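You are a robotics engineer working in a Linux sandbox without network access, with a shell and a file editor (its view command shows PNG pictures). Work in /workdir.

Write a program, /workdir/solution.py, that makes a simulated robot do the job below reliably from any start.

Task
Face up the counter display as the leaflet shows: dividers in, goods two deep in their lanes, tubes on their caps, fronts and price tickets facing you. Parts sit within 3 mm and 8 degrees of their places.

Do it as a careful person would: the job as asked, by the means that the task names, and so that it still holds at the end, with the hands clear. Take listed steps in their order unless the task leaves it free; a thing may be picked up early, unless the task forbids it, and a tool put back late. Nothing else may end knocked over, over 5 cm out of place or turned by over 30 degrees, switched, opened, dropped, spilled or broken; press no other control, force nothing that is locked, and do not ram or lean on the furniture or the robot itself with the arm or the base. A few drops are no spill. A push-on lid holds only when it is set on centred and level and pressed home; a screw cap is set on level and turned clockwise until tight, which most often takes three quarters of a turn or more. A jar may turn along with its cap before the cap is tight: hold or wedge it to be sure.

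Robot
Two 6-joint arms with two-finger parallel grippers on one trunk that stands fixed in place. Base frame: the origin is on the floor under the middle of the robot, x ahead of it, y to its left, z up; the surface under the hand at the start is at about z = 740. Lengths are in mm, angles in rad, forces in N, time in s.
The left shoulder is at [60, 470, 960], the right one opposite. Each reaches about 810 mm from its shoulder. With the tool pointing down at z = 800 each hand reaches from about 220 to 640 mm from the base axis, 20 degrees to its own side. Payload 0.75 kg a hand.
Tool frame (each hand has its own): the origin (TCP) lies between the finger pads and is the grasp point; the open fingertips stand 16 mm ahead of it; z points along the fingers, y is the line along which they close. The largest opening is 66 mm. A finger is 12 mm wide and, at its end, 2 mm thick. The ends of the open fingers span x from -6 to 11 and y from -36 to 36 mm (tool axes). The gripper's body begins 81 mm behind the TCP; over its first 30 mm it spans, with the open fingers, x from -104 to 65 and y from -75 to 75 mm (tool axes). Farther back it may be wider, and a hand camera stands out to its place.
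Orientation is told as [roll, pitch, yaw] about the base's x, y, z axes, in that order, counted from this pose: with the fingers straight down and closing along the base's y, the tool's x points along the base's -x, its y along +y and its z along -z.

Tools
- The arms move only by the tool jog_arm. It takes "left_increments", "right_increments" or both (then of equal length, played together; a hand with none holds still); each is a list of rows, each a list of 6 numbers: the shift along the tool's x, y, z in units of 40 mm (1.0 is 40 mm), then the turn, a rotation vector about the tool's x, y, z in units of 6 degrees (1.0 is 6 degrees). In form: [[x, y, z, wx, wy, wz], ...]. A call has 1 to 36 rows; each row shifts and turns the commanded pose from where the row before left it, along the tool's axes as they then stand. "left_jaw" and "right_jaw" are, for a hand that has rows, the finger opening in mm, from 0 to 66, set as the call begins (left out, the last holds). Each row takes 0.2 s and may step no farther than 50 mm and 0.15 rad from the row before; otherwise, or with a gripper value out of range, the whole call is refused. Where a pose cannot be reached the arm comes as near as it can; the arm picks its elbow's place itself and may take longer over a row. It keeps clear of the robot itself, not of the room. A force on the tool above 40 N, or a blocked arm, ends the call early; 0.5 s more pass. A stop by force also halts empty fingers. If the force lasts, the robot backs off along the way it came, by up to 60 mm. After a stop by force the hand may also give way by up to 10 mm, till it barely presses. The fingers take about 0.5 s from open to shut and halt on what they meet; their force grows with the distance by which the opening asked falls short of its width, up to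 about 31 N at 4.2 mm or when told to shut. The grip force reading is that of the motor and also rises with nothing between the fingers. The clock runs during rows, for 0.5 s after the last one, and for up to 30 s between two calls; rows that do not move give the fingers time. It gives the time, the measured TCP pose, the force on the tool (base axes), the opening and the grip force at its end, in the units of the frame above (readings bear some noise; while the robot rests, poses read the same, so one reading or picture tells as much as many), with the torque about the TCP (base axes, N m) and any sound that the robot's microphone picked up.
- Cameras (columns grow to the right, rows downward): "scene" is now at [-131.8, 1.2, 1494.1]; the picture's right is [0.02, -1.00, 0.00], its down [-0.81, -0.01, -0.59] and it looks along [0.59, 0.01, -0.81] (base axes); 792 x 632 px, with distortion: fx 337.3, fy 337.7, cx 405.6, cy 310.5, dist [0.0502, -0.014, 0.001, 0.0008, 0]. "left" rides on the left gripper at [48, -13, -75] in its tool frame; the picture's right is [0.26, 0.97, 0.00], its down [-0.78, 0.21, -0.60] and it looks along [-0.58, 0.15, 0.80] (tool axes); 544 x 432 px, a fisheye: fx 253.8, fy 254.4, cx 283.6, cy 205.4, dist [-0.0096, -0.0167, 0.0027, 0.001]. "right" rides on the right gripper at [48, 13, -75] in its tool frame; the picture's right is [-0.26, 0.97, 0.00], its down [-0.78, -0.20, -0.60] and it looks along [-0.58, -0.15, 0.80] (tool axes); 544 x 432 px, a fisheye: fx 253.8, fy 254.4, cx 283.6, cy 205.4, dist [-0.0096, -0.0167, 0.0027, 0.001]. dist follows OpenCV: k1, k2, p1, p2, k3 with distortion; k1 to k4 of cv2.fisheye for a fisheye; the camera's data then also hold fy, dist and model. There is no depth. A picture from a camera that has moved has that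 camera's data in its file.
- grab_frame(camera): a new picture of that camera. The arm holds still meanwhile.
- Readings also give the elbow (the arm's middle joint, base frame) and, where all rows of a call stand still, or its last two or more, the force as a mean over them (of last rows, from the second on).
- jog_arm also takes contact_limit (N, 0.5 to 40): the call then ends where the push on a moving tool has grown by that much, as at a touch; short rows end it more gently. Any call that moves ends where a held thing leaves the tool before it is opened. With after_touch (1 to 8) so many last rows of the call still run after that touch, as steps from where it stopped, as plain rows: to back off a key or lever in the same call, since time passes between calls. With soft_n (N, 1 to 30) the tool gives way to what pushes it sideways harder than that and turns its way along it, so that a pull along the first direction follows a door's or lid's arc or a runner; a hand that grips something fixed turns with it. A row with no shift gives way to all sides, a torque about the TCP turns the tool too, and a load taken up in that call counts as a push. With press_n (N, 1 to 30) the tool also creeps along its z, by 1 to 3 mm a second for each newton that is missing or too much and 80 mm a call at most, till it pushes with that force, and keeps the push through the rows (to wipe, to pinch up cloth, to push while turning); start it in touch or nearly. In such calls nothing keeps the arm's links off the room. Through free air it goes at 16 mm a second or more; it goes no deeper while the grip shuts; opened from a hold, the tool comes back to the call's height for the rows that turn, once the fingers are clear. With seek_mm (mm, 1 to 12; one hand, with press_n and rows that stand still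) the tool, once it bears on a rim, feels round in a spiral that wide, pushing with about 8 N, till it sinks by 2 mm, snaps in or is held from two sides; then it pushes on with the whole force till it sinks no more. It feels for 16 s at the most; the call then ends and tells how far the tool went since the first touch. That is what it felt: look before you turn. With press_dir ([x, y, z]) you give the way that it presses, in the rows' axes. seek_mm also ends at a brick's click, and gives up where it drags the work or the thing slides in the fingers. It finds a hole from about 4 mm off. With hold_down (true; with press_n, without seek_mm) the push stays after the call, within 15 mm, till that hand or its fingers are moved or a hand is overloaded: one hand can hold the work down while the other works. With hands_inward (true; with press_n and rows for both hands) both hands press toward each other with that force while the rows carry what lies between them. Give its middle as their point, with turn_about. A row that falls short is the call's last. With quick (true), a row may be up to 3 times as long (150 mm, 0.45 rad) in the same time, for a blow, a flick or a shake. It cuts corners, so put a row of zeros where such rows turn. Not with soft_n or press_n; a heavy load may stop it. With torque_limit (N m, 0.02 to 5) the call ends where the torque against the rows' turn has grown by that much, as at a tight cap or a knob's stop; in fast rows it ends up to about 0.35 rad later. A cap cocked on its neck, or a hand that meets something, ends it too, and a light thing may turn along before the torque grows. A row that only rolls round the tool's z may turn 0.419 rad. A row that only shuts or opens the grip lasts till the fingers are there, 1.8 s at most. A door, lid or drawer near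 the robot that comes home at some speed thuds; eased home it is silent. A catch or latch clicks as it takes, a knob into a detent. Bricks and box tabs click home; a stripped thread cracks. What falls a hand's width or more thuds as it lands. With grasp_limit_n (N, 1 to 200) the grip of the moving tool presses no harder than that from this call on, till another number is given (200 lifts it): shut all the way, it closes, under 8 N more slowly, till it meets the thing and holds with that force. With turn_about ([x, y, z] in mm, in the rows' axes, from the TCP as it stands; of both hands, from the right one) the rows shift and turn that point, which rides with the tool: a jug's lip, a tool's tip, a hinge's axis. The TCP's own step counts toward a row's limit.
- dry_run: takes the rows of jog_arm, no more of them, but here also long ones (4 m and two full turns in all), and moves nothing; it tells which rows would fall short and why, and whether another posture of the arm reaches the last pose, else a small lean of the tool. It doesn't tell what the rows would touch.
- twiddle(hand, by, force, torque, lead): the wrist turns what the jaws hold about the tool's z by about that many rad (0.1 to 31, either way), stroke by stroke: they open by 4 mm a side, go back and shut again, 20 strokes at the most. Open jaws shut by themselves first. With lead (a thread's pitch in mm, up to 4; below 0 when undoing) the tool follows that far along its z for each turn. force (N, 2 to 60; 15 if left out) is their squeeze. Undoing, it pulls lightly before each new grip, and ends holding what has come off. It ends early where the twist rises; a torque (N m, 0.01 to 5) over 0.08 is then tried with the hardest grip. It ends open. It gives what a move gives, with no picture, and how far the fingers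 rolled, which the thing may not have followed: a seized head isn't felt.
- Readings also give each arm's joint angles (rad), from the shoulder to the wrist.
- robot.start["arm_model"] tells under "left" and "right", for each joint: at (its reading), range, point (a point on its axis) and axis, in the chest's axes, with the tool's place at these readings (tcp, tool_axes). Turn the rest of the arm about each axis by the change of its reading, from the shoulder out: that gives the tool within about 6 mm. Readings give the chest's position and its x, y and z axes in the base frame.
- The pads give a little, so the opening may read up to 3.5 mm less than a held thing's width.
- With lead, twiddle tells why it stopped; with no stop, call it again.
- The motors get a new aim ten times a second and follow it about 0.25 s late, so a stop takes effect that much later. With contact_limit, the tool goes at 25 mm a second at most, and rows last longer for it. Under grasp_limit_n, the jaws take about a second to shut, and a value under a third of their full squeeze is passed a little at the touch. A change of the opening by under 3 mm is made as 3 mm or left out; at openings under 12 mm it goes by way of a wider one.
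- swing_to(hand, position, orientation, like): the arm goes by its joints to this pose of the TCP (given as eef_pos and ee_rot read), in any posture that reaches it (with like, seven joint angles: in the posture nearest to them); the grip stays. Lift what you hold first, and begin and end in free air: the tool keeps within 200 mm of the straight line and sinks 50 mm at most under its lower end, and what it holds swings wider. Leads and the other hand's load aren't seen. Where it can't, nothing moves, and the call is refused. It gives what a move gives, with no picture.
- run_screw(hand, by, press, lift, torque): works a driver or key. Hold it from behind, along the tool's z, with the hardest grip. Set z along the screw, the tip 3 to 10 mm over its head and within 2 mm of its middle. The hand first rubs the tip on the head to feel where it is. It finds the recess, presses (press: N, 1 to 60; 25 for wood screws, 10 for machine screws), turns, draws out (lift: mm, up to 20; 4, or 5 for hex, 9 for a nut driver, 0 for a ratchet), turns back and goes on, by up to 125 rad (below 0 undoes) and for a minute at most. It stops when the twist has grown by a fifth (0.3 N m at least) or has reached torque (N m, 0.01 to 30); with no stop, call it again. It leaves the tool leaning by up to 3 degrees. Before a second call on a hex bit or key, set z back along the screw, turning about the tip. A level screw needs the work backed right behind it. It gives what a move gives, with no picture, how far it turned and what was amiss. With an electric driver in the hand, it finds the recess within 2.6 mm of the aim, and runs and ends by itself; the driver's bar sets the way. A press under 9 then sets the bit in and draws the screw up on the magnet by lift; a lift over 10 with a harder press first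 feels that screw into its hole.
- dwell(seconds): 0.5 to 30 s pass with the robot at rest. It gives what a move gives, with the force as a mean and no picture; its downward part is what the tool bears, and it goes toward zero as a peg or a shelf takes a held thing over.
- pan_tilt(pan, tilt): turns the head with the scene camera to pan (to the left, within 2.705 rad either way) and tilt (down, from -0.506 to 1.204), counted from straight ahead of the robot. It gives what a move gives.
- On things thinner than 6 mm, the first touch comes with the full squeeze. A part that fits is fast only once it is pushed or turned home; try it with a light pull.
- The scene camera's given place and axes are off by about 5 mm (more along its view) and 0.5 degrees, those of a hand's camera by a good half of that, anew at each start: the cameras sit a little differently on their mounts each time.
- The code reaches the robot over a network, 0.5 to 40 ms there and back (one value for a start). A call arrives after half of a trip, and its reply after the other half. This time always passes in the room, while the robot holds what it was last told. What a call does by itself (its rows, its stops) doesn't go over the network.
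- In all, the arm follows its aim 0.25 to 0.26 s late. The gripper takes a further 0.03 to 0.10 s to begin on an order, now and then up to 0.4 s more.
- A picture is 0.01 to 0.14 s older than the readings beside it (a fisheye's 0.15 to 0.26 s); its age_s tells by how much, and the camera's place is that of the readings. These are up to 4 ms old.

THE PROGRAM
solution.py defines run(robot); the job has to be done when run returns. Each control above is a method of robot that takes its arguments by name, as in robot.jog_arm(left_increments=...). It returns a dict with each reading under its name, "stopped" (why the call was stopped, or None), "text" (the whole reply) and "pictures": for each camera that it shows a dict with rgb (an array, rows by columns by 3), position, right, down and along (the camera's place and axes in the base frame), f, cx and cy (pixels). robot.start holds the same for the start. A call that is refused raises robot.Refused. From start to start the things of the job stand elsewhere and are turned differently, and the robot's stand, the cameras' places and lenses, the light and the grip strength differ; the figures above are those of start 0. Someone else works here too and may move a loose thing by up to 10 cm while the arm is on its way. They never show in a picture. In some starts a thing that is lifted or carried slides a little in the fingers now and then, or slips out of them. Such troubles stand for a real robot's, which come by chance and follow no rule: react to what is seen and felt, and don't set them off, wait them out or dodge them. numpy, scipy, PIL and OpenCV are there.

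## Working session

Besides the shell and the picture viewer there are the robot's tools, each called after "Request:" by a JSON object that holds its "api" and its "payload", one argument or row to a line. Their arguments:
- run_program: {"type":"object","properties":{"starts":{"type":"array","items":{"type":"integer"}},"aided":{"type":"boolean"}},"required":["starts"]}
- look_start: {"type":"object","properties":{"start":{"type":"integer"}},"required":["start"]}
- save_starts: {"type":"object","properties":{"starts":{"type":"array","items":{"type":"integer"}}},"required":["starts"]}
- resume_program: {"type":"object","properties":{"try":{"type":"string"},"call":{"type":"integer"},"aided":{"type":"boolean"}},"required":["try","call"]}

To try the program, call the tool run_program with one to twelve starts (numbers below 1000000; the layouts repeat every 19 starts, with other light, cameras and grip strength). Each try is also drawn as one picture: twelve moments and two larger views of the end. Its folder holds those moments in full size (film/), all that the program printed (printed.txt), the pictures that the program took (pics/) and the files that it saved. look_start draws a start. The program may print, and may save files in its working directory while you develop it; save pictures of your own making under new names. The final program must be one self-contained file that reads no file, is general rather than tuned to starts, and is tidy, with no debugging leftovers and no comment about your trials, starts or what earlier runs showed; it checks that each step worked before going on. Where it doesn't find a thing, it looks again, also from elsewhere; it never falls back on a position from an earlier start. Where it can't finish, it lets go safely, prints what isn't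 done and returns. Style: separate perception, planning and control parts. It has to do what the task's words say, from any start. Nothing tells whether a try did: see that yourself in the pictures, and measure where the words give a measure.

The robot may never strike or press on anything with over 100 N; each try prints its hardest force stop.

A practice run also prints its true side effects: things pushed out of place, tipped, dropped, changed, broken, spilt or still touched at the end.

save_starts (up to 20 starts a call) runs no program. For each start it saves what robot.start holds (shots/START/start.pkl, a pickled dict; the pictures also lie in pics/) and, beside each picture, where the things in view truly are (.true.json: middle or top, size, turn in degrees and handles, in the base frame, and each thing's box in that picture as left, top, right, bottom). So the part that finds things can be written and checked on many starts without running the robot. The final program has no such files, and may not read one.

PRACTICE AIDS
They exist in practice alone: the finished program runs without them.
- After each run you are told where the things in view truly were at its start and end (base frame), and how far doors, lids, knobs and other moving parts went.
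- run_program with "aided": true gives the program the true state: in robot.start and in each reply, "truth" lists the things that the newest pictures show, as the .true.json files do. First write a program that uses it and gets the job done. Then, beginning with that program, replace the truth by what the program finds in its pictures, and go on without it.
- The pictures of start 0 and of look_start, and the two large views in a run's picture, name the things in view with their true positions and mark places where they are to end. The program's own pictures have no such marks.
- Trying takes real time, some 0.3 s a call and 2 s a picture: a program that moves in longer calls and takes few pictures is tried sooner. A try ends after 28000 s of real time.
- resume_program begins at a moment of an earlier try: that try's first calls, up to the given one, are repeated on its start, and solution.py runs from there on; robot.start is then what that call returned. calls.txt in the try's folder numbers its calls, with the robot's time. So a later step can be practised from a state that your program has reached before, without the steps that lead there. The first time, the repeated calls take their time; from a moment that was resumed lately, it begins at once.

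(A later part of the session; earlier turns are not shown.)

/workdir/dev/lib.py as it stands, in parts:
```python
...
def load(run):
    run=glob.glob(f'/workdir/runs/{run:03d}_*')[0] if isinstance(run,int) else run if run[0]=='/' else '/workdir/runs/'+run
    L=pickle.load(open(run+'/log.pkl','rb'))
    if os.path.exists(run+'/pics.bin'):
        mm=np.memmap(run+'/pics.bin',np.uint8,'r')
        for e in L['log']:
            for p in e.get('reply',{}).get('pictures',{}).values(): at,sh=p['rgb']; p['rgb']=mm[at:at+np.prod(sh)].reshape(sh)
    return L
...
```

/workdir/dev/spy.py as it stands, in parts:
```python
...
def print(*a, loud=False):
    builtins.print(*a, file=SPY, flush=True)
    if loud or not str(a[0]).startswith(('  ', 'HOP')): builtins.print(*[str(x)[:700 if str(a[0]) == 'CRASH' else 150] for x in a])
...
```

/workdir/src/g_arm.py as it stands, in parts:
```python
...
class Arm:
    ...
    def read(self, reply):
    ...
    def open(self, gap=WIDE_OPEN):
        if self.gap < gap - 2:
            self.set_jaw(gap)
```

```bash
cd /workdir; cat src/c_vision.py src/c_watch.py
```

```text
# ======================================================================
# Perception: cameras and edge tracking
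# ======================================================================

MODEL_ERROR = 0.4
OPPONENT = np.array([[1 / 3, 1 / 3, 1 / 3], [1.0, -1.0, 0.0], [0.6, 0.6, -1.2]], np.float32)


class View:
    """A picture with its lens and the pose of its camera."""

    def __init__(self, picture):
        self.rgb = picture["rgb"].astype(np.float32)
        self.fisheye = picture["model"] == "fisheye"
        self.focal = np.array([picture["f"], picture["fy"]])
        self.middle = np.array([picture["cx"], picture["cy"]])
        self.dist = np.array(picture["dist"], float)
        u, _, vt = np.linalg.svd(np.c_[picture["right"], picture["down"], picture["along"]])
        self.pose = pose(u @ vt, picture["position"])
        self.gain = np.ones(3)

    def distort(self, xy):
        k, r2 = self.dist, np.sum(xy * xy, -1, keepdims=True)
        if self.fisheye:
            return xy * (1 + r2 * (k[0] + r2 * (k[1] + r2 * (k[2] + r2 * k[3]))))
        r2 = np.minimum(r2, 3.0)
        cross = 2 * xy[..., :1] * xy[..., 1:]
        return (xy * (1 + r2 * (k[0] + r2 * (k[1] + r2 * k[4])))
                + cross * k[[2, 3]] + (r2 + 2 * xy * xy) * k[[3, 2]])

    def pixels(self, points, camera=None):
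        camera = self.pose if camera is None else camera
        local = (np.asarray(points, float) - camera[:3, 3]) @ camera[:3, :3]
        if self.fisheye:
            r = np.linalg.norm(local[..., :2], axis=-1, keepdims=True) + 1e-9
            xy = local[..., :2] / r * np.arctan2(r, local[..., 2:])
        else:
            xy = local[..., :2] / np.maximum(local[..., 2:], 1.0)
        return self.distort(xy) * self.focal + self.middle

    def rays(self, pixels):
        seen = (np.asarray(pixels, float) - self.middle) / self.focal
        xy = seen.copy()
        for _ in range(6):
            xy += seen - self.distort(xy)
        if self.fisheye:
            r = np.linalg.norm(xy, axis=-1, keepdims=True) + 1e-9
            local = np.concatenate([xy / r * np.sin(r), np.cos(r)], -1)
        else:
            local = unit(np.concatenate([xy, np.ones_like(xy[..., :1])], -1))
        return local @ self.pose[:3, :3].T

    def on_level(self, pixels, z):
        rays, eye = self.rays(pixels), self.pose[:3, 3]
        return eye + rays * ((z - eye[2]) / np.minimum(rays[..., 2], -1e-3))[..., None]

    def shows(self, pixels, margin=4):
        size = np.array(self.rgb.shape[1::-1]) - 1
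        inside = np.all((pixels > margin) & (pixels < size - margin), -1)
        if self.fisheye:
            inside &= np.linalg.norm(pixels - self.middle, axis=-1) < IMAGE_CIRCLE - margin
        return inside

    def sample(self, pixels):
        """Balanced colours at any array of pixel positions."""
        flat = np.asarray(pixels, np.float32).reshape(len(pixels), -1, 2)
        parts = [cv2.remap(self.rgb, flat[i:i + 30000], None, cv2.INTER_LINEAR, borderMode=cv2.BORDER_REPLICATE)
                 for i in range(0, len(flat), 30000)]
        return np.concatenate(parts).reshape(np.shape(pixels)[:-1] + (3,)) * self.gain.astype(np.float32)

    @cached_property
    def gradients(self):
        smooth = cv2.GaussianBlur(self.rgb, (0, 0), 1.5)
        return np.dstack([cv2.Sobel(smooth, -1, 1, 0), cv2.Sobel(smooth, -1, 0, 1)]) / 2

    def grid(self, step):
        rows, columns = np.mgrid[step // 2:self.rgb.shape[0]:step, step // 2:self.rgb.shape[1]:step]
        return np.stack([columns, rows], -1).astype(float)


def lit(paint, upward):
    """A paint's colour on faces whose normals point so far upward."""
    return paint * (0.6 + 0.4 * np.clip(upward, -0.5, 1))[..., None]


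def render(view, bodies, pixels):
    """Depth, expected colour and body index (-1 for none) at a list of pixels."""
    rays, eye = view.rays(pixels), view.pose[:3, 3]
    depth, colour = np.full(len(rays), np.inf), np.tile(WALL_COLOUR, (len(rays), 1))
    owner = np.full(len(rays), -1)
    for index, body in enumerate(bodies):
        rotation = body.pose[:3, :3]
        found, paint, normal = body.shape.cast((eye - body.pose[:3, 3]) @ rotation, rays @ rotation)
        nearer = found < depth
        depth[nearer], colour[nearer], owner[nearer] = found[nearer], lit(paint[nearer], normal[nearer] @ rotation[2]), index
    return depth, colour, owner


def balance(view, bodies):
    """Set the view's colour gains so that its light surfaces look as the models say."""
    pixels = view.grid(16).reshape(-1, 2)
    pixels = pixels[view.shows(pixels)]
    _, expected, owner = render(view, bodies, pixels)
    view.gain = np.ones(3)
    seen = view.sample(pixels) + 1
    light = (owner >= 0) & (expected.min(1) > 150) & (seen.min(1) > 50)
    if light.sum() > 8:
        view.gain = np.median(expected[light] / seen[light], 0)


@dataclass
class Edges:
    """Points on a body's visible edges, with the colour step expected across each."""
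    body: Body
    points: np.ndarray
    pixels: np.ndarray
    normals: np.ndarray
    steps: np.ndarray
    noise: np.ndarray
    found: np.ndarray = None
    weight: np.ndarray = None


def expected_edges(view, body, bodies, only_prints=False):
    """Sample the edges of one body that the view should show, but none with another body's edge close beside it."""
    eye, spacing = transform(inverse(body.pose), view.pose[:3, 3]), 2.5 if only_prints else 5.0
    ends = np.vstack([body.shape.marks] + [s.points[s.outline(eye)] for s in body.shape.solids if s.tracked and not only_prints])
    length = np.linalg.norm(np.diff(view.pixels(transform(body.pose, ends)), axis=1)[:, 0], axis=1)
    count = np.diff(np.floor(np.cumsum(np.r_[0, np.minimum(length, 700)]) / spacing)).astype(int)
    edge = np.repeat(np.arange(len(ends)), count)
    part = (np.arange(len(edge)) - np.repeat(np.cumsum(count) - count, count) + 0.5) / count[edge]
    run = ends[edge, 1] - ends[edge, 0]
    points = ends[edge, 0] + run * part[:, None]
    pixels = view.pixels(transform(body.pose, points))
    along = unit(view.pixels(transform(body.pose, points + 0.1 * unit(run))) - pixels)
    normals = along[:, ::-1] * [-1, 1]
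    index = np.flatnonzero(view.shows(pixels, 6))
    distance = np.linalg.norm(points[index] - eye, axis=1)
    beside = np.clip(3 * view.focal[0] / distance, 2, 7)
    offsets = np.array(np.broadcast_arrays(-1.2, 1.2, -0.05, 0.05, -beside, beside))
    depth, colour, owner = render(view, bodies, (pixels[index] + offsets[..., None] * normals[index]).reshape(-1, 2))
    depth, colour, own = depth.reshape(6, -1), colour.reshape(6, -1, 3) @ OPPONENT.T, owner.reshape(6, -1) == bodies.index(body)
    steps = colour[1] - colour[0]
    crisp = (np.linalg.norm(colour[3] - colour[2], axis=1) > 8) | (edge[index] < len(body.shape.marks))
    rivalled = (np.linalg.norm(colour[4:] - colour[:2], axis=2) > 18) & ~(own[4:] & own[:2])
    good = (crisp & ~rivalled.any(0) & (depth[2:4].max(0) > distance - 0.8) & (depth[:2].min(0) > distance - 25)
            & (np.linalg.norm(steps, axis=1) > 10))
    index = index[good]
    noise = np.hypot(1.0, MODEL_ERROR * view.focal[0] / distance[good])
    return Edges(body, points[index], pixels[index], normals[index], steps[good], noise)


def edge_response(view, edges, reach):
    """Offsets across the edges, and at each the strength of a colour step of the expected kind."""
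    offsets = np.arange(-int(2 * reach) - 3, int(2 * reach) + 4) / 2
    across = edges.pixels[:, None] + offsets[:, None] * edges.normals[:, None]
    along = edges.normals[:, None, ::-1] * [1, -1]
    profile = sum(view.sample(across + t * along) for t in (-2, -1, 0, 1, 2)) @ OPPONENT.T / 5
    step = profile[:, 4:] - profile[:, :-4]
    wanted = np.broadcast_to(edges.steps[:, None], step.shape).copy()
    unsure = np.abs(edges.steps[:, 0]) < 0.5 * np.linalg.norm(edges.steps[:, 1:], axis=1) + 30
    wanted[unsure, :, 0] = np.sign(step[unsure, :, 0]) * np.maximum(np.abs(wanted[unsure, :, 0]), 20)
    return offsets[2:-2], np.maximum(np.sum(step * unit(wanted), -1), 0)


def match_edges(view, edges, reach):
    """Find for each edge point the likeliest colour step within its reach."""
    if not len(edges.points):
        edges.found, edges.weight = edges.pixels, np.zeros(0)
        return
    offsets, strength = edge_response(view, edges, reach.max())
    inner = strength[:, 1:-1]
    enough = 0.35 * np.linalg.norm(edges.steps, axis=1, keepdims=True) + 6
    peak = (inner >= strength[:, :-2]) & (inner > strength[:, 2:])
    far = np.abs(offsets[1:-1]) / reach[:, None]
    merit = peak * (far <= 1) * np.tanh(inner / enough) * np.exp(-0.5 * far ** 2)
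    best, rows = merit.argmax(1) + 1, np.arange(len(merit))
    before, top, after = (strength[rows, best + k] for k in (-1, 0, 1))
    fine = np.clip(0.25 * (after - before) / (2 * top - before - after + 1e-6), -0.25, 0.25)
    edges.found = edges.pixels + (offsets[best] + fine)[:, None] * edges.normals
    edges.weight = (merit.max(1) > 0) * np.clip((top - 4) / enough[:, 0], 0, 1)


def edge_merit(view, pixels, normals, steps):
    """How well edges would lie on real ones, for each of several trial sets of their pixels."""
    at = np.clip(np.rint(pixels), 0, np.array(view.rgb.shape[1::-1]) - 1).astype(int)
    filters = ((normals[:, :, None] * (unit(steps) @ OPPONENT * view.gain)[:, None, :]).reshape(-1, 6)).astype(np.float32)
    strength = np.einsum("snk,nk->sn", view.gradients[at[..., 1], at[..., 0]], filters)
    size = np.linalg.norm(steps, axis=1)
    return np.clip(strength / (0.4 * size + 10), -0.3, 1) @ np.minimum(size, 60)


def print_evidence(view, body, bodies):
    """How much speaks for a body's prints being where they are expected; negative if they are not there."""
    edges = expected_edges(view, body, bodies, only_prints=True)
    shifts = corners((-1.5, 0, 1.5), (-1.5, 0, 1.5), (0,))[:, None, :2]
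    best = edge_merit(view, edges.pixels + shifts, edges.normals, edges.steps).max()
    return best - 0.5 * np.minimum(np.linalg.norm(edges.steps, axis=1), 60).sum()


def best_shift(view, edge_sets, reach):
    """The shift in the picture that lays the expected edges best on real ones."""
    shifts = np.stack(np.meshgrid(*[np.arange(-reach, reach + 1, 2.0)] * 2), -1).reshape(-1, 2)
    parts = [np.vstack([getattr(e, k) for e in edge_sets]) for k in ("pixels", "normals", "steps")]
    pixels, normals, steps = (part[::1 + len(part) // 300] for part in parts)
    merit = edge_merit(view, pixels + shifts[:, None], normals, steps)
    return shifts[np.argmax(merit * (1 - 0.15 * np.sum(shifts ** 2, 1) / reach ** 2))]


def likely_steps(view, edges, modes, count=4):
    """A few unlike mixes of some ways to move a body that lay its edges well on real ones, found by random trials."""
    body, keep = edges.body, slice(None, None, 1 + len(edges.points) // 200)
    steps = np.random.default_rng(0).uniform(-1, 1, (5000, 6)) @ modes.T
    poses = pose(Rotation.from_rotvec(steps[:, 3:]).as_matrix() @ body.local[:3, :3], body.local[:3, 3] + steps[:, :3])
    points = transform(body.pose @ inverse(body.local) @ poses, edges.points[keep])
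    merit = edge_merit(view, view.pixels(points), edges.normals[keep], edges.steps[keep])
    for _ in range(count):
        best = np.argmax(merit)
        merit[np.linalg.norm(points - points[best], axis=2).mean(1) < 3.5] = -np.inf
        yield steps[best]


@dataclass
class Fit:
    """What an alignment found: its unknowns, their covariance and how well each body fits."""
    x: np.ndarray
    covariance: np.ndarray
    support: dict
    count: dict


def align(sightings, place, covariance, search=0, doubts=(2.0, 1.0, 0.5, 0.2, 0.0)):
    """Fit unknowns x, of mean zero and the given covariance, so that the models' edges lie on the pictures'.

    sightings: (view, bodies to track, all bodies in that view) for each picture.
    place(x) sets the poses of the views and bodies. Each round looks for edges within so many standard
    deviations as its doubt says. With search, a shift of up to so many pixels is sought first.
    """
    prior, probe = np.linalg.inv(covariance), 1e-3 * np.sqrt(np.diag(covariance))
    x = np.zeros(len(prior))

    def across(values):
        place(values)
        return np.concatenate([np.sum(view.pixels(transform(e.body.pose, e.points)) * e.normals, 1) for view, e in sets])

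    for doubt in ((None,) if search else ()) + tuple(doubts):
        place(x)
        sets = [(view, expected_edges(view, body, bodies)) for view, tracked, bodies in sightings for body in tracked]
        ends = np.cumsum([len(e.points) for _, e in sets])[:-1]
        here = across(x)
        slopes = np.stack([(across(x + p * d) - here) / p for p, d in zip(probe, np.eye(len(x)))], 1)
        noise = np.concatenate([e.noise for _, e in sets])
        if doubt is None:
            reach = np.full(len(noise), 10.0)
            for view, _, _ in sightings:
                own = [e for v, e in sets if v is view]
                shift = best_shift(view, own, search)
                for edges in own:
                    edges.found, edges.weight = edges.pixels + shift, np.ones(len(edges.pixels))
        else:
            reach = 2 * noise + doubt * np.minimum(np.sqrt(np.sum(slopes @ covariance * slopes, 1)), 12)
            for (view, edges), part in zip(sets, np.split(reach, ends)):
                match_edges(view, edges, part)
        weight = np.concatenate([e.weight for _, e in sets])
        error = here - np.concatenate([np.sum(e.found * e.normals, 1) for _, e in sets])
        for width in (0.8, 0.6, 0.45, 0.35, 0.3):
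            trust = weight / (1 + (error / (width * reach)) ** 2) ** 2 / (0.6 * reach) ** 2
            information = slopes.T @ (slopes * trust[:, None]) + prior
            step = -np.linalg.solve(information, slopes.T @ (trust * error) + prior @ x)
            x, error = x + step, error + slopes @ step
    place(x)
    support, count = {}, {}
    for (_, edges), good in zip(sets, np.split(weight * (np.abs(error) < 1.2 * noise), ends)):
        support[edges.body] = support.get(edges.body, 0) + good.sum()
        count[edges.body] = count.get(edges.body, 0) + len(good)
    return Fit(x, np.linalg.inv(information), {b: support[b] / max(count[b], 1) for b in count}, count)


# ======================================================================
# Perception: searching a picture by colour
# ======================================================================

SURPRISE, MOTLEY = 9.0, 3.5


def tints(colours):
    """Brightness and a hue vector, such that shade changes mostly the first."""
    opponent = (colours @ OPPONENT.T).astype(np.float32)
    return np.concatenate([np.log(opponent[..., :1] + 30), opponent[..., 1:] / (opponent[..., :1] + 50)], -1)


def mismatch(seen, expected):
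    """How unlike two tints are, in squared tolerances; a hue may be much paler or deeper than expected."""
    strength = np.hypot(expected[..., 1], expected[..., 2]) + 1e-6
    off = seen - expected
    along = (off[..., 1] * expected[..., 1] + off[..., 2] * expected[..., 2]) / strength
    across = (off[..., 1] * expected[..., 2] - off[..., 2] * expected[..., 1]) / strength
    return (off[..., 0] / 0.2) ** 2 + (along / (0.025 + 0.3 * strength)) ** 2 + (across / (0.022 + 0.08 * strength)) ** 2


def most_surprise(shape):
    return MOTLEY if shape.motley else SURPRISE


@dataclass
class Sighting:
    """The best pose of a shape for each way of turning it, and how much of the picture each would explain."""
    poses: np.ndarray
    gains: np.ndarray
    quality: float
    share: float

    @property
    def pose(self):
        return self.poses.reshape(-1, 4, 4)[np.argmax(self.gains)]


class Search:
    """A picture read against the bodies that are known, to find what else it shows."""

    def __init__(self, view):
        self.view, self.layers = view, {}
        self.grid = view.grid(2) - 0.5
        self.bodies = self.depth = self.surprise = None

    @cached_property
    def seen(self):
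        return tints(self.view.rgb * self.view.gain)

    @cached_property
    def rays(self):
        return self.view.rays(self.grid.reshape(-1, 2))

    @cached_property
    def inside(self):
        return self.view.shows(self.view.grid(1), 2)

    def layer(self, body):
        key = body, body.pose.tobytes()
        if key not in self.layers:
            eye, rotation = self.view.pose[:3, 3], body.pose[:3, :3]
            depth, paint, normal = body.shape.cast((eye - body.pose[:3, 3]) @ rotation, self.rays @ rotation)
            hit = np.flatnonzero(np.isfinite(depth))
            self.layers[key] = hit, depth[hit], lit(paint[hit], normal[hit] @ rotation[2])
        return self.layers[key]

    def against(self, bodies):
        """Note how far away these bodies are at each pixel, and how badly they explain its colour."""
        self.bodies, count = bodies, len(self.rays)
        depth, colour, most = np.full(count, 1e4), np.tile(WALL_COLOUR, (count, 1)), np.full(count, MOTLEY)
        for body in bodies:
            hit, far, paint = self.layer(body)
            nearer = far < depth[hit]
            hit = hit[nearer]
            depth[hit], colour[hit], most[hit] = far[nearer], paint[nearer], most_surprise(body.shape)

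        def image(values, method):
            small = values.reshape(*self.grid.shape[:2], -1).astype(np.float32)
            return cv2.resize(small, self.inside.shape[::-1], interpolation=method)
        self.depth = image(depth, cv2.INTER_NEAREST) * self.inside
        self.surprise = np.minimum(mismatch(self.seen, tints(image(colour, cv2.INTER_LINEAR))), image(most, cv2.INTER_NEAREST))
        return self

    def lookup(self, points):
        """The pixels of points, and whether they are in plain view."""
        column, row = np.moveaxis(np.clip(np.rint(self.view.pixels(points)), 0, np.array(self.inside.shape[::-1]) - 1).astype(int), -1, 0)
        return (row, column), self.depth[row, column] > np.linalg.norm(points - self.view.pose[:3, 3], axis=-1) - 12

    def score(self, shape, poses, count):
        """For each pose: how much better the picture is explained with the shape there, and its area in view, and in all."""
        points, normals, paint, area = shape.swatches
        points, normals = transform(poses, points[:count]), normals[:count] @ np.swapaxes(poses[..., :3, :3], -1, -2)
        weight = np.maximum(np.sum(normals * unit(self.view.pose[:3, 3] - points), -1), 0) * area / points.shape[-2]
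        at, shown = self.lookup(points)
        gain = self.surprise[at] - np.minimum(mismatch(self.seen[at], tints(lit(paint[:count], normals[..., 2]))), most_surprise(shape))
        return np.sum(weight * shown * gain, -1), np.sum(weight * shown, -1), np.sum(weight, -1)

    def locate(self, shape, spots, ways, step):
        """Where a shape fits best, given spots on a grid of that step and the ways in which it may rest on a spot."""
        turned = ways.reshape(-1, 4, 4)
        for trials, count, keep in ((turned[::min(1 + len(turned) // 12, 3)], 80, 25), (turned, 200, 1)):
            gains = np.array([self.score(shape, shifted(trial, spots), count)[0] for trial in trials])
            spots = spots[np.argsort(-gains.max(0))[:keep]] if keep > 1 else spots[gains.argmax(1)]
        poses = shifted(turned, spots)
        for size in (0.6 * step, 0.3 * step, 0.15 * step):
            poses = shifted(poses[:, None], corners((-size, 0, size), (-size, 0, size), (0,)))
            poses = poses[np.arange(len(poses)), self.score(shape, poses, 700)[0].argmax(1)]
        gains, shown, whole = self.score(shape, poses, 2500)
        best = np.argmax(gains)
        return Sighting(poses.reshape(ways.shape), gains.reshape(ways.shape[:-2]), gains[best] / max(shown[best], 1), shown[best] / whole[best])
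```

```bash
cd /workdir; export OMP_NUM_THREADS=1 OPENBLAS_NUM_THREADS=1; cat > dev/t12.py <<'EOF'
import pickle,numpy as np
D=pickle.load(open('dev/t11_0.pkl','rb'))+pickle.load(open('dev/t11_1.pkl','rb'))
print(len(D), D[0].keys(), {k:v for k,v in D[0].items() if k not in('cand',)})
def rule(c,pen=0.12,gain=0.06,floor=0.38,far=None,farbelow=0.6,floor_step=None):
    s,n,e,m=c['first']
    if s>=0.7: return e,'keep'
    fits=[]
    for k,su,cn,er,mv in c['cand']:
        if k=='far': continue
        sc=su*min(cn/25,1)
        if k!='zero' and floor_step and sc<floor_step: continue
        fits.append((sc-pen*(k!='zero'),er,k))
    best=max(fits)
    if far is not None and max(best[0],s)<farbelow:
        for k,su,cn,er,mv in c['cand']:
            sc=su*min(cn/25,1)
            if k=='far' and (not floor_step or sc>=floor_step): fits.append((sc-far,er,k))
        best=max(fits)
    if best[0]<max(s+gain,floor): return (e if s>=0.38 else c['up']),'keep'
    return best[1],best[2]
def table(**kw):
    out=[]
    for grp,f in (('div',lambda n:'div' in n),('tick',lambda n:'tick' in n),('goods',lambda n:'div' not in n and 'tick' not in n)):
        for lo,hi in ((0,0),(7,13),(15,30)):
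            r=[rule(c,**kw) for c in D if f(c['name']) and lo<=c['up']<=hi]
            if r: out.append('%s%d %d/%d'%(grp,lo,sum(x[0]>4.5 for x in r),len(r)))
    print(kw,' | '.join(out))
table()
table(far=0.12)
table(far=0.2)
for fs in (0.55,0.6,0.65,0.7):
    table(far=0.12,floor_step=fs)
    table(far=0.2,floor_step=fs)
table(far=0.2,pen=0.2)
table(far=0.25,pen=0.18)
EOF
python dev/t12.py
```

```text
828 dict_keys(['run', 'call', 'name', 'holder', 'support', 'err', 'at', 'up', 'first', 'cand']) {'run': '021_start26', 'call': 58, 'name': 'lane divider', 'holder': 'right', 'support': 38, 'err': array([ 1. , -1.1, -0.4]), 'at': array([168. ,  78.8,  41.1]), 'up': 0, 'first': (np.float64(0.3773958382585776), 29, np.float64(0.21413804151053495), np.float64(0.2138009555856705))}
{} div0 0/142 | div7 72/142 | div15 126/142 | goods0 0/134 | goods7 16/134 | goods15 93/134
{'far': 0.12} div0 6/142 | div7 56/142 | div15 64/142 | goods0 0/134 | goods7 15/134 | goods15 13/134
{'far': 0.2} div0 1/142 | div7 61/142 | div15 84/142 | goods0 0/134 | goods7 16/134 | goods15 18/134
{'far': 0.12, 'floor_step': 0.55} div0 4/142 | div7 74/142 | div15 78/142 | goods0 0/134 | goods7 15/134 | goods15 14/134
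{'far': 0.2, 'floor_step': 0.55} div0 1/142 | div7 77/142 | div15 86/142 | goods0 0/134 | goods7 16/134 | goods15 18/134
{'far': 0.12, 'floor_step': 0.6} div0 2/142 | div7 89/142 | div15 89/142 | goods0 0/134 | goods7 15/134 | goods15 14/134
{'far': 0.2, 'floor_step': 0.6} div0 1/142 | div7 89/142 | div15 89/142 | goods0 0/134 | goods7 17/134 | goods15 18/134
{'far': 0.12, 'floor_step': 0.65} div0 1/142 | div7 101/142 | div15 107/142 | goods0 0/134 | goods7 19/134 | goods15 17/134
{'far': 0.2, 'floor_step': 0.65} div0 1/142 | div7 101/142 | div15 107/142 | goods0 0/134 | goods7 20/134 | goods15 20/134
{'far': 0.12, 'floor_step': 0.7} div0 0/142 | div7 113/142 | div15 117/142 | goods0 0/134 | goods7 29/134 | goods15 33/134
{'far': 0.2, 'floor_step': 0.7} div0 0/142 | div7 113/142 | div15 117/142 | goods0 0/134 | goods7 30/134 | goods15 35/134
{'far': 0.2, 'pen': 0.2} div0 1/142 | div7 85/142 | div15 86/142 | goods0 0/134 | goods7 24/134 | goods15 19/134
{'far': 0.25, 'pen': 0.18} div0 0/142 | div7 87/142 | div15 100/142 | goods0 0/134 | goods7 20/134 | goods15 24/134
```

```bash
cd /workdir; export OMP_NUM_THREADS=1 OPENBLAS_NUM_THREADS=1; cat dev/t10.py; cat > dev/t13.py <<'EOF'
import pickle,numpy as np
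D=pickle.load(open('dev/t11_0.pkl','rb'))+pickle.load(open('dev/t11_1.pkl','rb'))
for c in D:
    if c['up']==0 and np.abs(c['err']).max()>4:
        print(c['run'],c['call'],c['name'][:8],c['support'],c['err'],c['at'],'first %.2f %d %.1f'%c['first'][:3],' '.join('%s %.2f/%d/%.0f'%(k[0][0],k[1],k[2],k[3]) for k in c['cand']))
EOF
python dev/t13.py
```

```text
# collect watcher looks at carried things, with the pose corrected by truth
import sys,re; exec(open('/workdir/dev/lib.py').read())
cases=[]
for f in sorted(glob.glob('/workdir/runs/02[147]*/spy.txt')):
    run=f.split('/')[-2]
    if not os.path.exists(f[:-7]+'log.pkl'): continue
    for b in open(f).read().split('HOP #')[1:]:
        m=re.match(r'\d+ t=\d+ (.*?) +\[.*\) ([lr]) h',b)
        if not m or 'ticket' in m[1]: continue
        for k,r in enumerate(re.findall(r'#(\d+) ([lr]) d [^\n]*?\[[^\]]*\*\D+(\d+)[^\]]*\] err (\S+) (\S+) (\S+) yaw[^\n]* at (\S+) (\S+) (\S+) in hand',b)):
            if r[1]!=m[2]: cases.append(dict(run=run,call=int(r[0]),name=m[1],holder={'l':'left','r':'right'}[m[2]],support=int(r[2]),err=np.array(r[3:6],float),at=np.array(r[6:],float)))
pickle.dump(cases,open('/workdir/dev/t10.pkl','wb'))
import collections
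print(len(cases),collections.Counter((c['name'],c['at'][2]>70) for c in cases))
for name in sorted({c['name'] for c in cases}):
  for hi in (True,False):
    s=[c['support'] for c in cases if c['name']==name and np.abs(c['err']).max()<3 and (c['at'][2]>70)==hi]; print(name,hi,np.percentile(s,[2,10,50,90]))
021_start28 53 lane div 51 [ 0.9  0.7 -5.2] [169.7 -79.2  29.3] first 0.27 52 0.6 z 0.27/52/1 n 0.47/41/6 n 0.38/42/6 n 0.37/45/6 n 0.34/37/8 f 0.40/31/9 f 0.31/41/9 f 0.40/31/11 f 0.26/34/8
021_start28 581 white tu 60 [ 4.7  1.9 -0.9] [-56.7  25.8  76.1] first 0.76 145 0.6 z 0.77/143/1 n 0.77/146/1 n 0.78/144/1 n 0.77/143/1 n 0.74/150/1 f 0.32/147/34 f 0.37/142/15 f 0.37/136/11 f 0.35/144/25
021_start28 679 orange t 84 [ 4.1 -0.8  0.5] [136.  116.   45.5] first 0.90 134 1.0 z 0.87/141/2 n 0.86/140/2 n 0.86/135/2 n 0.88/141/1 n 0.86/134/2 f 0.87/135/2 f 0.48/147/7 f 0.32/149/20 f 0.35/151/12
021_start30 55 lane div 52 [ 0.2  0.8 -5.1] [168.  -79.2  29.4] first 0.36 44 0.6 z 0.36/44/1 n 0.43/36/5 n 0.42/35/7 n 0.47/38/6 n 0.32/38/7 f 0.35/33/8 f 0.39/28/10 f 0.35/29/10 f 0.37/27/12
021_start30 68 lane div 12 [ 0.   0.6 -7.7] [169.1 -79.3  34.8] first 0.39 26 0.2 z 0.39/26/0 n 0.24/48/5 n 0.27/41/5 n 0.23/41/3 n 0.44/50/4 f 0.21/38/10 f 0.29/41/8 f 0.15/44/8 f 0.26/36/11
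024_start59 95 lane div 65 [-1.  -0.  -4.5] [169.1   1.1  20. ] first 0.20 29 0.2 z 0.35/23/1 n 0.41/34/3 n 0.37/33/5 n 0.53/28/1 n 0.66/22/3 f 0.33/24/10 f 0.40/21/9 f 0.37/19/14 f 0.15/20/8
027_start64 419 navy tub 25 [ 0.  -1.7 28.5] [200.3  36.8  58.6] first 0.44 52 0.9 z 0.39/52/2 n 0.31/49/2 n 0.44/60/7 n 0.42/55/2 n 0.31/63/10 f 0.39/44/14 f 0.40/46/9 f 0.43/46/6 f 0.33/42/18
027_start64 733 navy tub 52 [ 0.6 -1.2 21.9] [ 69.5 267.2  21.9] first 0.83 99 0.9 z 0.83/100/1 n 0.80/101/2 n 0.83/101/1 n 0.80/95/2 n 0.79/96/2 f 0.48/90/16 f 0.59/80/19 f 0.50/89/11 f 0.48/99/6
027_start68 101 lane div 48 [-0.1 -0.  -9.4] [166.3  82.2  28.2] first 0.22 34 0.3 z 0.23/35/0 n 0.41/31/8 n 0.48/43/10 n 0.43/37/8 n 0.37/39/9 f 0.44/26/18 f 0.48/33/20 f 0.12/29/15 f 0.48/34/21
027_start68 109 lane div 58 [-0.3 -0.1 -9.1] [167.6  79.8  19.4] first 0.62 40 0.3 z 0.56/32/1 n 0.60/32/1 n 0.44/33/1 n 0.58/35/1 n 0.50/29/1 f 0.47/27/6 f 0.44/26/5 f 0.33/27/9 f 0.50/34/3
027_start68 141 lane div 13 [ 0.1 -3.4 21.3] [ -65.5 -230.4   21.8] first 0.65 53 1.1 z 0.66/52/1 n 0.67/50/1 n 0.52/47/2 n 0.43/59/1 n 0.65/49/2 f 0.28/38/9 f 0.19/24/23 f 0.20/23/27 f 0.23/25/20
021_start28 57 lane div 28 [ 0.9  0.7 -4.5] [168.7 -79.3  33. ] first 0.28 53 0.3 z 0.32/53/0 n 0.35/39/7 n 0.35/37/9 n 0.19/42/8 n 0.31/37/9 f 0.33/43/9 f 0.32/37/10 f 0.33/40/9 f 0.31/35/12
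021_start28 565 white tu 68 [ 5.3  0.5 -0.2] [141.7 -37.7  40.8] first 0.73 96 0.7 z 0.73/97/1 n 0.72/96/1 n 0.69/89/2 n 0.72/97/2 n 0.69/96/2 f 0.41/94/21 f 0.66/99/3 f 0.67/100/2 f 0.40/83/19
021_start28 584 white tu 64 [4.1 2.1 0.5] [-71.1  45.1  11.5] first 0.72 134 1.6 z 0.74/132/2 n 0.74/131/2 n 0.67/134/1 n 0.48/137/2 n 0.79/132/2 f 0.41/125/11 f 0.40/125/14 f 0.41/131/9 f 0.34/123/11
021_start28 690 orange t 79 [ 7.1 -0.6  0.1] [141.5 116.2  44.1] first 0.88 144 0.8 z 0.86/148/1 n 0.86/147/1 n 0.87/145/1 n 0.79/151/1 n 0.74/150/1 f 0.84/150/1 f 0.37/149/11 f 0.31/150/17 f 0.36/142/20
021_start30 59 lane div 41 [-0.2  0.5 -8.9] [168.8 -79.5  29.6] first 0.32 43 0.3 z 0.32/42/0 n 0.24/37/8 n 0.42/43/9 n 0.21/36/10 n 0.43/41/10 f 0.58/29/20 f 0.39/24/21 f 0.41/21/20 f 0.43/23/21
024_start53 117 lane div 51 [ 2.4  0.1 15.5] [148.8 -80.  107.1] first 0.47 51 1.0 z 0.58/50/1 n 0.72/53/1 n 0.34/45/10 n 0.66/49/2 n 0.70/51/1 f 0.49/44/13 f 0.47/44/14 f 0.45/42/15 f 0.50/43/11
024_start53 255 navy tub 67 [-5.4 -2.3  0.4] [193.   90.4 110.4] first 0.86 142 0.4 z 0.86/140/1 n 0.86/142/1 n 0.87/140/0 n 0.88/141/1 n 0.86/140/0 f 0.87/141/1 f 0.54/138/5 f 0.38/158/23 f 0.87/140/1
027_start64 416 navy tub 46 [-0.2 -1.6 28.3] [158.1  61.9 115.3] first 0.64 81 0.7 z 0.71/85/2 n 0.63/82/2 n 0.69/87/3 n 0.61/85/2 n 0.63/83/3 f 0.61/85/2 f 0.53/85/5 f 0.42/81/22 f 0.44/76/20
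027_start64 730 navy tub 55 [ 0.6 -1.3 21.9] [ 63.5 317.   45.9] first 0.77 91 0.9 z 0.77/90/1 n 0.77/92/1 n 0.77/94/3 n 0.78/91/1 n 0.77/94/1 f 0.56/99/18 f 0.56/96/18 f 0.53/99/17 f 0.54/97/18
027_start68 105 lane div 31 [ 0.4 -0.7 -8.8] [168.7  79.3  34.7] first 0.26 40 0.9 z 0.26/39/1 n 0.40/42/7 n 0.31/41/8 n 0.31/40/9 n 0.35/42/8 f 0.40/40/7 f 0.33/44/8 f 0.26/38/8 f 0.26/34/7
027_start68 138 lane div 11 [-0.8 -3.2 22.2] [ -69.  -217.3   79.8] first 0.68 78 0.7 z 0.73/76/1 n 0.75/76/1 n 0.62/72/1 n 0.69/75/1 n 0.52/75/1 f 0.30/79/8 f 0.23/76/17 f 0.29/80/7 f 0.23/81/14
```

```bash
cd /workdir; cat src/d_belief.py
```

```text
# ======================================================================
# Perception: what is where
# ======================================================================

RESTING = np.array([1, 1, 0.02, 0.0003, 0.0003, 0.015])
SLOTTED = np.array([0.2, 0.5, 0.6, 0.015, 0.025, 0.004])
FREE = np.array([1, 1, 1, 0.015, 0.015, 0.015])
PINCHED = np.array([1, 0.25, 1, 0.004, 0.02, 0.004])
BARELY_SEEN, FAIRLY_SEEN, WELL_SEEN, PLAINLY_SEEN = 0.28, 0.38, 0.5, 0.7
MOST_ASKEW = 6 * DEG
PICTURE_NOISE = np.array([0.12, 0.12, 0.12, 0.001, 0.001, 0.001])


def freedom(thing):
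    """The ways in which a thing may have moved a little: on its foot or side, in a slot, or between the fingers."""
    if thing.carrier is None:
        rocks = thing.has_fallen or thing.place and thing.place.depth
        return np.diag(SLOTTED if thing.kind in TICKETS else FREE if rocks else RESTING)
    lever = np.cross(np.eye(3), thing.local[:3, 3]).T
    return np.block([[np.eye(3), lever], [np.zeros((3, 3)), np.eye(3)]]) * PINCHED


class Belief:
    """A Kalman filter over all that is uncertain. Each owner keeps its own mean and is nudged from here."""

    def __init__(self):
        self.rows, self.covariance = {}, np.zeros((0, 0))

    def reset(self, owner, spread):
        if owner not in self.rows:
            self.rows[owner] = len(self.covariance) + np.arange(len(spread))
            self.covariance = np.pad(self.covariance, (0, len(spread)))
        self.loosen(owner, spread, np.zeros(len(spread)))

    def loosen(self, owner, spread, keep=None):
        """Add doubt, given as standard deviations or as a matrix whose columns are ways to move."""
        rows = self.rows[owner]
        if keep is not None:
            self.covariance[rows] *= keep[:, None]
            self.covariance[:, rows] *= keep
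        modes = np.diag(spread) if spread.ndim == 1 else spread
        self.covariance[np.ix_(rows, rows)] += modes @ modes.T

    def project(self, slopes):
        """The map from the state to the owners' pose errors, and their covariance as one picture sees them."""
        projection = np.zeros((6 * len(slopes), len(self.covariance)))
        for index, (owner, slope) in enumerate(slopes.items()):
            projection[6 * index:6 * index + 6, self.rows[owner]] = slope
        return projection, projection @ self.covariance @ projection.T + np.diag(np.tile(PICTURE_NOISE ** 2, len(slopes)))

    def absorb(self, projection, before, fit):
        gain = np.linalg.solve(before, projection @ self.covariance).T
        self.covariance -= gain @ (before - fit.covariance) @ gain.T
        self.covariance = (self.covariance + self.covariance.T) / 2
        step = gain @ fit.x
        for owner, rows in self.rows.items():
            owner.nudge(step[rows])


class HandSense:
    """Where a hand and its camera truly are: the motors' readings plus errors learned from pictures.

    The errors are the joints' zeros, their bending under load, a shift and turn of the tool, a shift and
    tilt of the shoulder, and a passing part that is forgotten as the arm moves.
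    """
    DOUBT = np.r_[0.012, 0.012, 0.018, 0.04, 0.03, 0.05, 0.001, 0.005, 0.006, 0.006, [1.0] * 3, [0.004] * 3,
                  [2.5] * 3, [0.002] * 2, 0.0015, 0.0015, 0.002, 0.003, 0.003, 0.003]
    range, learns = 430.0, True

    def __init__(self, hand, belief):
        self.name, self.model, self.belief = hand, Kinematics(hand), belief
        self.errors, self.payload = np.zeros(len(self.DOUBT)), 0.0
        self.motors = self.last_seen = np.zeros(6)
        self.body = Body(hand_shape(WIDE_OPEN), pose())
        self.mount = pose()
        belief.reset(self, self.DOUBT)

    def effects(self, q):
        """How each error shows in the joint angles."""
        tool, slope, none = self.model.tool(q), self.model.jacobian(q), np.zeros((3, 3))
        tilts = np.vstack([np.cross(np.eye(3)[:2], tool[:3, 3] - self.model.shoulder).T, np.eye(3)[:, :2]])
        twists = np.c_[np.block([[tool[:3, :3], none], [none, tool[:3, :3]]]), np.eye(6)[:, :3], tilts]
        weighted = slope.T * [1, 1, 1, 4e4, 4e4, 4e4]
        return np.c_[np.eye(6), np.diag(self.model.torques(q, self.payload))[:, 1:5],
                     np.linalg.solve(weighted @ slope + 30 * np.eye(6), weighted @ twists), np.eye(6)]

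    def motors_for(self, q):
        """The readings at which the arm truly has a posture."""
        return q - self.effects(q) @ self.errors

    def update(self):
        self.q = self.motors
        for _ in range(2):
            self.q = self.motors + self.q - self.motors_for(self.q)
        self.body.local = self.model.tool(self.q)

    def nudge(self, step):
        self.errors += step
        self.update()

    def age(self):
        """Forget the passing errors as far as the arm has moved since its last picture."""
        keep = np.ones(len(self.DOUBT))
        keep[-6:] = 0.97 * np.exp(-np.linalg.norm(self.motors - self.last_seen) / 0.6)
        self.belief.loosen(self, self.DOUBT * np.sqrt(1.00002 - keep ** 2), keep)
        self.last_seen = self.motors
        self.nudge(self.errors * (keep - 1))

    def slope(self):
        return self.model.jacobian(self.q) @ self.effects(self.q)

    def bodies(self, q=None):
        """The arm and its fingers as they are, or as they would be in a posture."""
        if q is None:
            return [self.model.body(self.q), self.body]
        return [self.model.body(q), Body(self.body.shape, self.model.tool(q))]

    def find_mount(self, picture, reading):
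        """Place the camera on the hand by the open fingers in its picture."""
        view, fingers = View(picture), Body(hand_shape(WIDE_OPEN), pose())
        view.gain = np.full(3, 190 / np.percentile(view.rgb, 85))
        told = inverse(reading) @ view.pose

        def place(x):
            view.pose = nudged(told, x)
        align([(view, [fingers], [fingers])], place, np.diag(np.repeat([2.0, 0.003], 3) ** 2), 0, (2, 1.5, 1, 0.5, 0.2, 0))
        self.mount = view.pose


class HeadSense:
    """Where the scene camera truly is. Once it no longer learns, its pictures only tell whether things are still there."""
    name, mount, range, learns = "scene", pose(), np.inf, True

    def __init__(self, view, belief):
        self.body = Body(Shape([block((-1, 1), (-1, 1), (-9, -8), BLACK, False)]), view.pose)
        self.nudge = self.body.nudge
        belief.reset(self, np.repeat([5.0, 0.009], 3))

    def age(self):
        pass

    @staticmethod
    def slope():
        return np.eye(6)


class Scene:
    """The display, the things and the rest of the table as the pictures have shown them."""

    def __init__(self):
        self.belief = Belief()
        self.hands = [HandSense(hand, self.belief) for hand in SIDES]
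        self.display = Body(DISPLAY, standing(380, 0, TABLE_Z))
        self.table = Body(TABLE, pose(), self.display)
        self.backdrop = [Body(CARTONS, pose(), self.display)]
        self.things = [Thing(kind.shape, pose(), kind=kind, missing=True) for kind in STOCK]

    def bodies(self, but=()):
        """All that has to be kept clear of."""
        return [body for body in [self.display, self.table] + self.backdrop + self.things if body not in but]

    def present(self, but=()):
        """All that pictures should show."""
        return self.bodies([*but] + [thing for thing in self.things if thing.missing]) + [ROBOT_BASE]

    def where(self, place):
        return self.display.pose @ place.local

    def offset(self, thing):
        """The pose of a placed thing, counted from its place."""
        return inverse(self.where(thing.place)) @ thing.pose

    def sits_well(self, thing, tolerance=3.0):
        """Whether a placed thing is within so many mm of its place and square to it. A groove or slot holds it in line."""
        off = self.offset(thing)
        if max(abs(wrap(yaw_of(off), thing.kind.period)), tilt_of(off)) > MOST_ASKEW:
            return False
        return off[2, 3] < 2.5 if thing.place.depth else np.linalg.norm(off[:2, 3]) < tolerance

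    def settle(self, body, at, spread):
        """Believe a body to be at a pose, within so many mm, whatever was believed before."""
        body.local = at
        self.belief.reset(body, spread * (freedom(body) if isinstance(body, Thing) else RESTING * [1, 1, 1, 1, 1, 0.15]))

    def take(self, thing, sense, grasp, twist):
        """Believe a thing to be in a hand: shifted to the fingers' middle and, unless it is round, lying flat on them."""
        thing.hand_over(sense.body)
        local = thing.local @ standing(0, 0, 0, twist)
        pinch = transform(local, grasp.pose[:3, 3])
        swivel = np.zeros(3) if thing.kind.round else np.cross(local[:3, :3] @ grasp.pose[:3, 1], (0, 1, 0))
        thing.local = nudged(local, np.r_[0, -pinch[1], 0, swivel], pinch)
        thing.place, thing.votes, thing.looks, sense.payload = None, None, 0, thing.kind.mass
        self.belief.reset(thing, 1.5 * freedom(thing))

    def leave(self, thing, sense, at, place):
        """Believe a thing to have left a hand and to rest at a pose."""
        thing.carrier, thing.place, sense.payload = None, place, 0.0
        self.settle(thing, at, 2)

    def fit(self, sense, view, tracked, bodies, search):
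        """Align a picture with the models; the scene itself stays as it is."""
        senses = [sense] + [hand for hand in self.hands if hand is not sense and any(b.carrier is hand.body for b in tracked)]
        movers = [each.body for each in senses] + tracked
        origins = [body.local for body in movers]
        projection, covariance = self.belief.project({each: each.slope() for each in senses} | {body: np.eye(6) for body in tracked})

        def place(x):
            for body, origin, step in zip(movers, origins, x.reshape(-1, 6)):
                body.local = nudged(origin, step)
            view.pose = sense.body.pose @ sense.mount
        fit = align([(view, tracked, bodies)], place, covariance, search, (1, 0.6, 0.3, 0.15, 0, 0) if search else (2.2, 1, 0.4, 0, 0))
        place(0 * fit.x)
        return projection, covariance, fit

    def can_track(self, body, sense, view):
        """A held tube is too near its hand's camera; a divider edge-on and low over the deck cannot be told from a groove."""
        if body is self.display or body.kind is not DIVIDER:
            return body.carrier is not sense.body or not body.kind.round
        return (abs(transform(inverse(body.pose), view.pose[:3, 3])[1]) > 60 or body.pose[2, 3] < self.table.pose[2, 3] + 10
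                or DISPLAY.hull.distance(transform(inverse(self.display.pose), body.pose[:3, 3])) > 30)

    def observe(self, sense, view, others=()):
        """Learn from a picture. Gives for each body that should show clearly how well it does."""
        sense.age()
        view.pose = sense.body.pose @ sense.mount
        bodies = self.present() + [sense.body, *others]
        balance(view, bodies)
        near = [b for b in [self.display] + [thing for thing in self.things if sense.learns or thing.is_loose]
                if b in bodies and np.linalg.norm(b.centre - view.pose[:3, 3]) < sense.range + b.shape.radius]
        tracked = [b for b in near if self.can_track(b, sense, view) and len(expected_edges(view, b, bodies).points) >= 10]
        for body in tracked:
            if body is not self.display:
                self.belief.loosen(body, 0.15 * freedom(body))
        seen = {}
        while tracked:
            tries = [self.fit(sense, view, tracked, bodies, 0)]
            if overall(tries[0][2]) < 0.6:
                tries.append(self.fit(sense, view, tracked, bodies, 40))
            projection, covariance, fit = max(tries, key=lambda result: overall(result[2]))
            seen.update({b: fit.support[b] for b in tracked if fit.count[b] >= 20})
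            if not sense.learns:
                break
            if min(fit.support.values()) >= FAIRLY_SEEN:
                self.belief.absorb(projection, covariance, fit)
                break
            tracked = [b for b in tracked if fit.support[b] >= FAIRLY_SEEN]
        view.pose = sense.body.pose @ sense.mount
        return seen


def overall(fit):
    return sum(fit.support[b] * n for b, n in fit.count.items()) / max(sum(fit.count.values()), 1)
```

```bash
cd /workdir; export OMP_NUM_THREADS=1 OPENBLAS_NUM_THREADS=1; cat > dev/t14.py <<'EOF'
exec(open('dev/t12.py').read().split('def table')[0].replace('print(','(lambda *a:0)('))
def table(**kw):
    out=[]
    for grp,f in (('divhi',lambda c:'div' in c['name'] and c['at'][2]>70),('divlo',lambda c:'div' in c['name'] and c['at'][2]<=70),('goodshi',lambda c:'div' not in c['name'] and c['at'][2]>70),('goodslo',lambda c:'div' not in c['name'] and c['at'][2]<=70)):
        for lo,hi in ((0,0),(7,13),(15,30)):
            cs=[c for c in D if f(c) and lo<=c['up']<=hi]
            r=[rule(c,**kw) for c in cs]
            # worse: ended farther than the start, or wrong after a refit
            if r: out.append('%s%d %d(%d)/%d'%(grp,lo,sum(x[0]>4.5 for x in r),sum(x[0]>c['up']+4.5 for x,c in zip(r,cs)),len(r)))
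    print(kw,' | '.join(out))
table()
for fs in (None,0.5,0.55,0.6):
    table(far=0.12,floor_step=fs)
    table(far=0.15,floor_step=fs,farbelow=1)
EOF
python dev/t14.py
```

```text
{} divhi0 0(0)/33 | divhi7 3(0)/33 | divhi15 22(0)/33 | divlo0 0(0)/109 | divlo7 69(0)/109 | divlo15 104(0)/109 | goodshi0 0(0)/33 | goodshi7 1(0)/33 | goodshi15 22(0)/33 | goodslo0 0(0)/101 | goodslo7 15(0)/101 | goodslo15 71(0)/101
{'far': 0.12, 'floor_step': None} divhi0 0(0)/33 | divhi7 2(0)/33 | divhi15 2(0)/33 | divlo0 6(6)/109 | divlo7 54(1)/109 | divlo15 62(0)/109 | goodshi0 0(0)/33 | goodshi7 1(0)/33 | goodshi15 2(0)/33 | goodslo0 0(0)/101 | goodslo7 14(0)/101 | goodslo15 11(0)/101
{'far': 0.15, 'floor_step': None, 'farbelow': 1} divhi0 0(0)/33 | divhi7 3(0)/33 | divhi15 4(0)/33 | divlo0 4(4)/109 | divlo7 57(1)/109 | divlo15 70(0)/109 | goodshi0 0(0)/33 | goodshi7 1(0)/33 | goodshi15 2(0)/33 | goodslo0 0(0)/101 | goodslo7 15(0)/101 | goodslo15 12(0)/101
{'far': 0.12, 'floor_step': 0.5} divhi0 0(0)/33 | divhi7 2(0)/33 | divhi15 2(0)/33 | divlo0 6(6)/109 | divlo7 54(1)/109 | divlo15 62(0)/109 | goodshi0 0(0)/33 | goodshi7 1(0)/33 | goodshi15 2(0)/33 | goodslo0 0(0)/101 | goodslo7 14(0)/101 | goodslo15 11(0)/101
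{'far': 0.15, 'floor_step': 0.5, 'farbelow': 1} divhi0 0(0)/33 | divhi7 3(0)/33 | divhi15 4(0)/33 | divlo0 4(4)/109 | divlo7 57(1)/109 | divlo15 70(0)/109 | goodshi0 0(0)/33 | goodshi7 1(0)/33 | goodshi15 2(0)/33 | goodslo0 0(0)/101 | goodslo7 15(0)/101 | goodslo15 12(0)/101
{'far': 0.12, 'floor_step': 0.55} divhi0 0(0)/33 | divhi7 3(0)/33 | divhi15 5(0)/33 | divlo0 4(4)/109 | divlo7 71(1)/109 | divlo15 73(0)/109 | goodshi0 0(0)/33 | goodshi7 1(0)/33 | goodshi15 2(0)/33 | goodslo0 0(0)/101 | goodslo7 14(0)/101 | goodslo15 12(0)/101
{'far': 0.15, 'floor_step': 0.55, 'farbelow': 1} divhi0 0(0)/33 | divhi7 3(0)/33 | divhi15 5(0)/33 | divlo0 4(4)/109 | divlo7 73(1)/109 | divlo15 73(0)/109 | goodshi0 0(0)/33 | goodshi7 1(0)/33 | goodshi15 2(0)/33 | goodslo0 0(0)/101 | goodslo7 15(0)/101 | goodslo15 12(0)/101
{'far': 0.12, 'floor_step': 0.6} divhi0 0(0)/33 | divhi7 8(0)/33 | divhi15 9(0)/33 | divlo0 2(2)/109 | divlo7 81(0)/109 | divlo15 80(0)/109 | goodshi0 0(0)/33 | goodshi7 1(0)/33 | goodshi15 2(0)/33 | goodslo0 0(0)/101 | goodslo7 14(0)/101 | goodslo15 12(0)/101
{'far': 0.15, 'floor_step': 0.6, 'farbelow': 1} divhi0 0(0)/33 | divhi7 8(0)/33 | divhi15 9(0)/33 | divlo0 2(2)/109 | divlo7 81(0)/109 | divlo15 80(0)/109 | goodshi0 0(0)/33 | goodshi7 1(0)/33 | goodshi15 2(0)/33 | goodslo0 0(0)/101 | goodslo7 15(0)/101 | goodslo15 12(0)/101
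```

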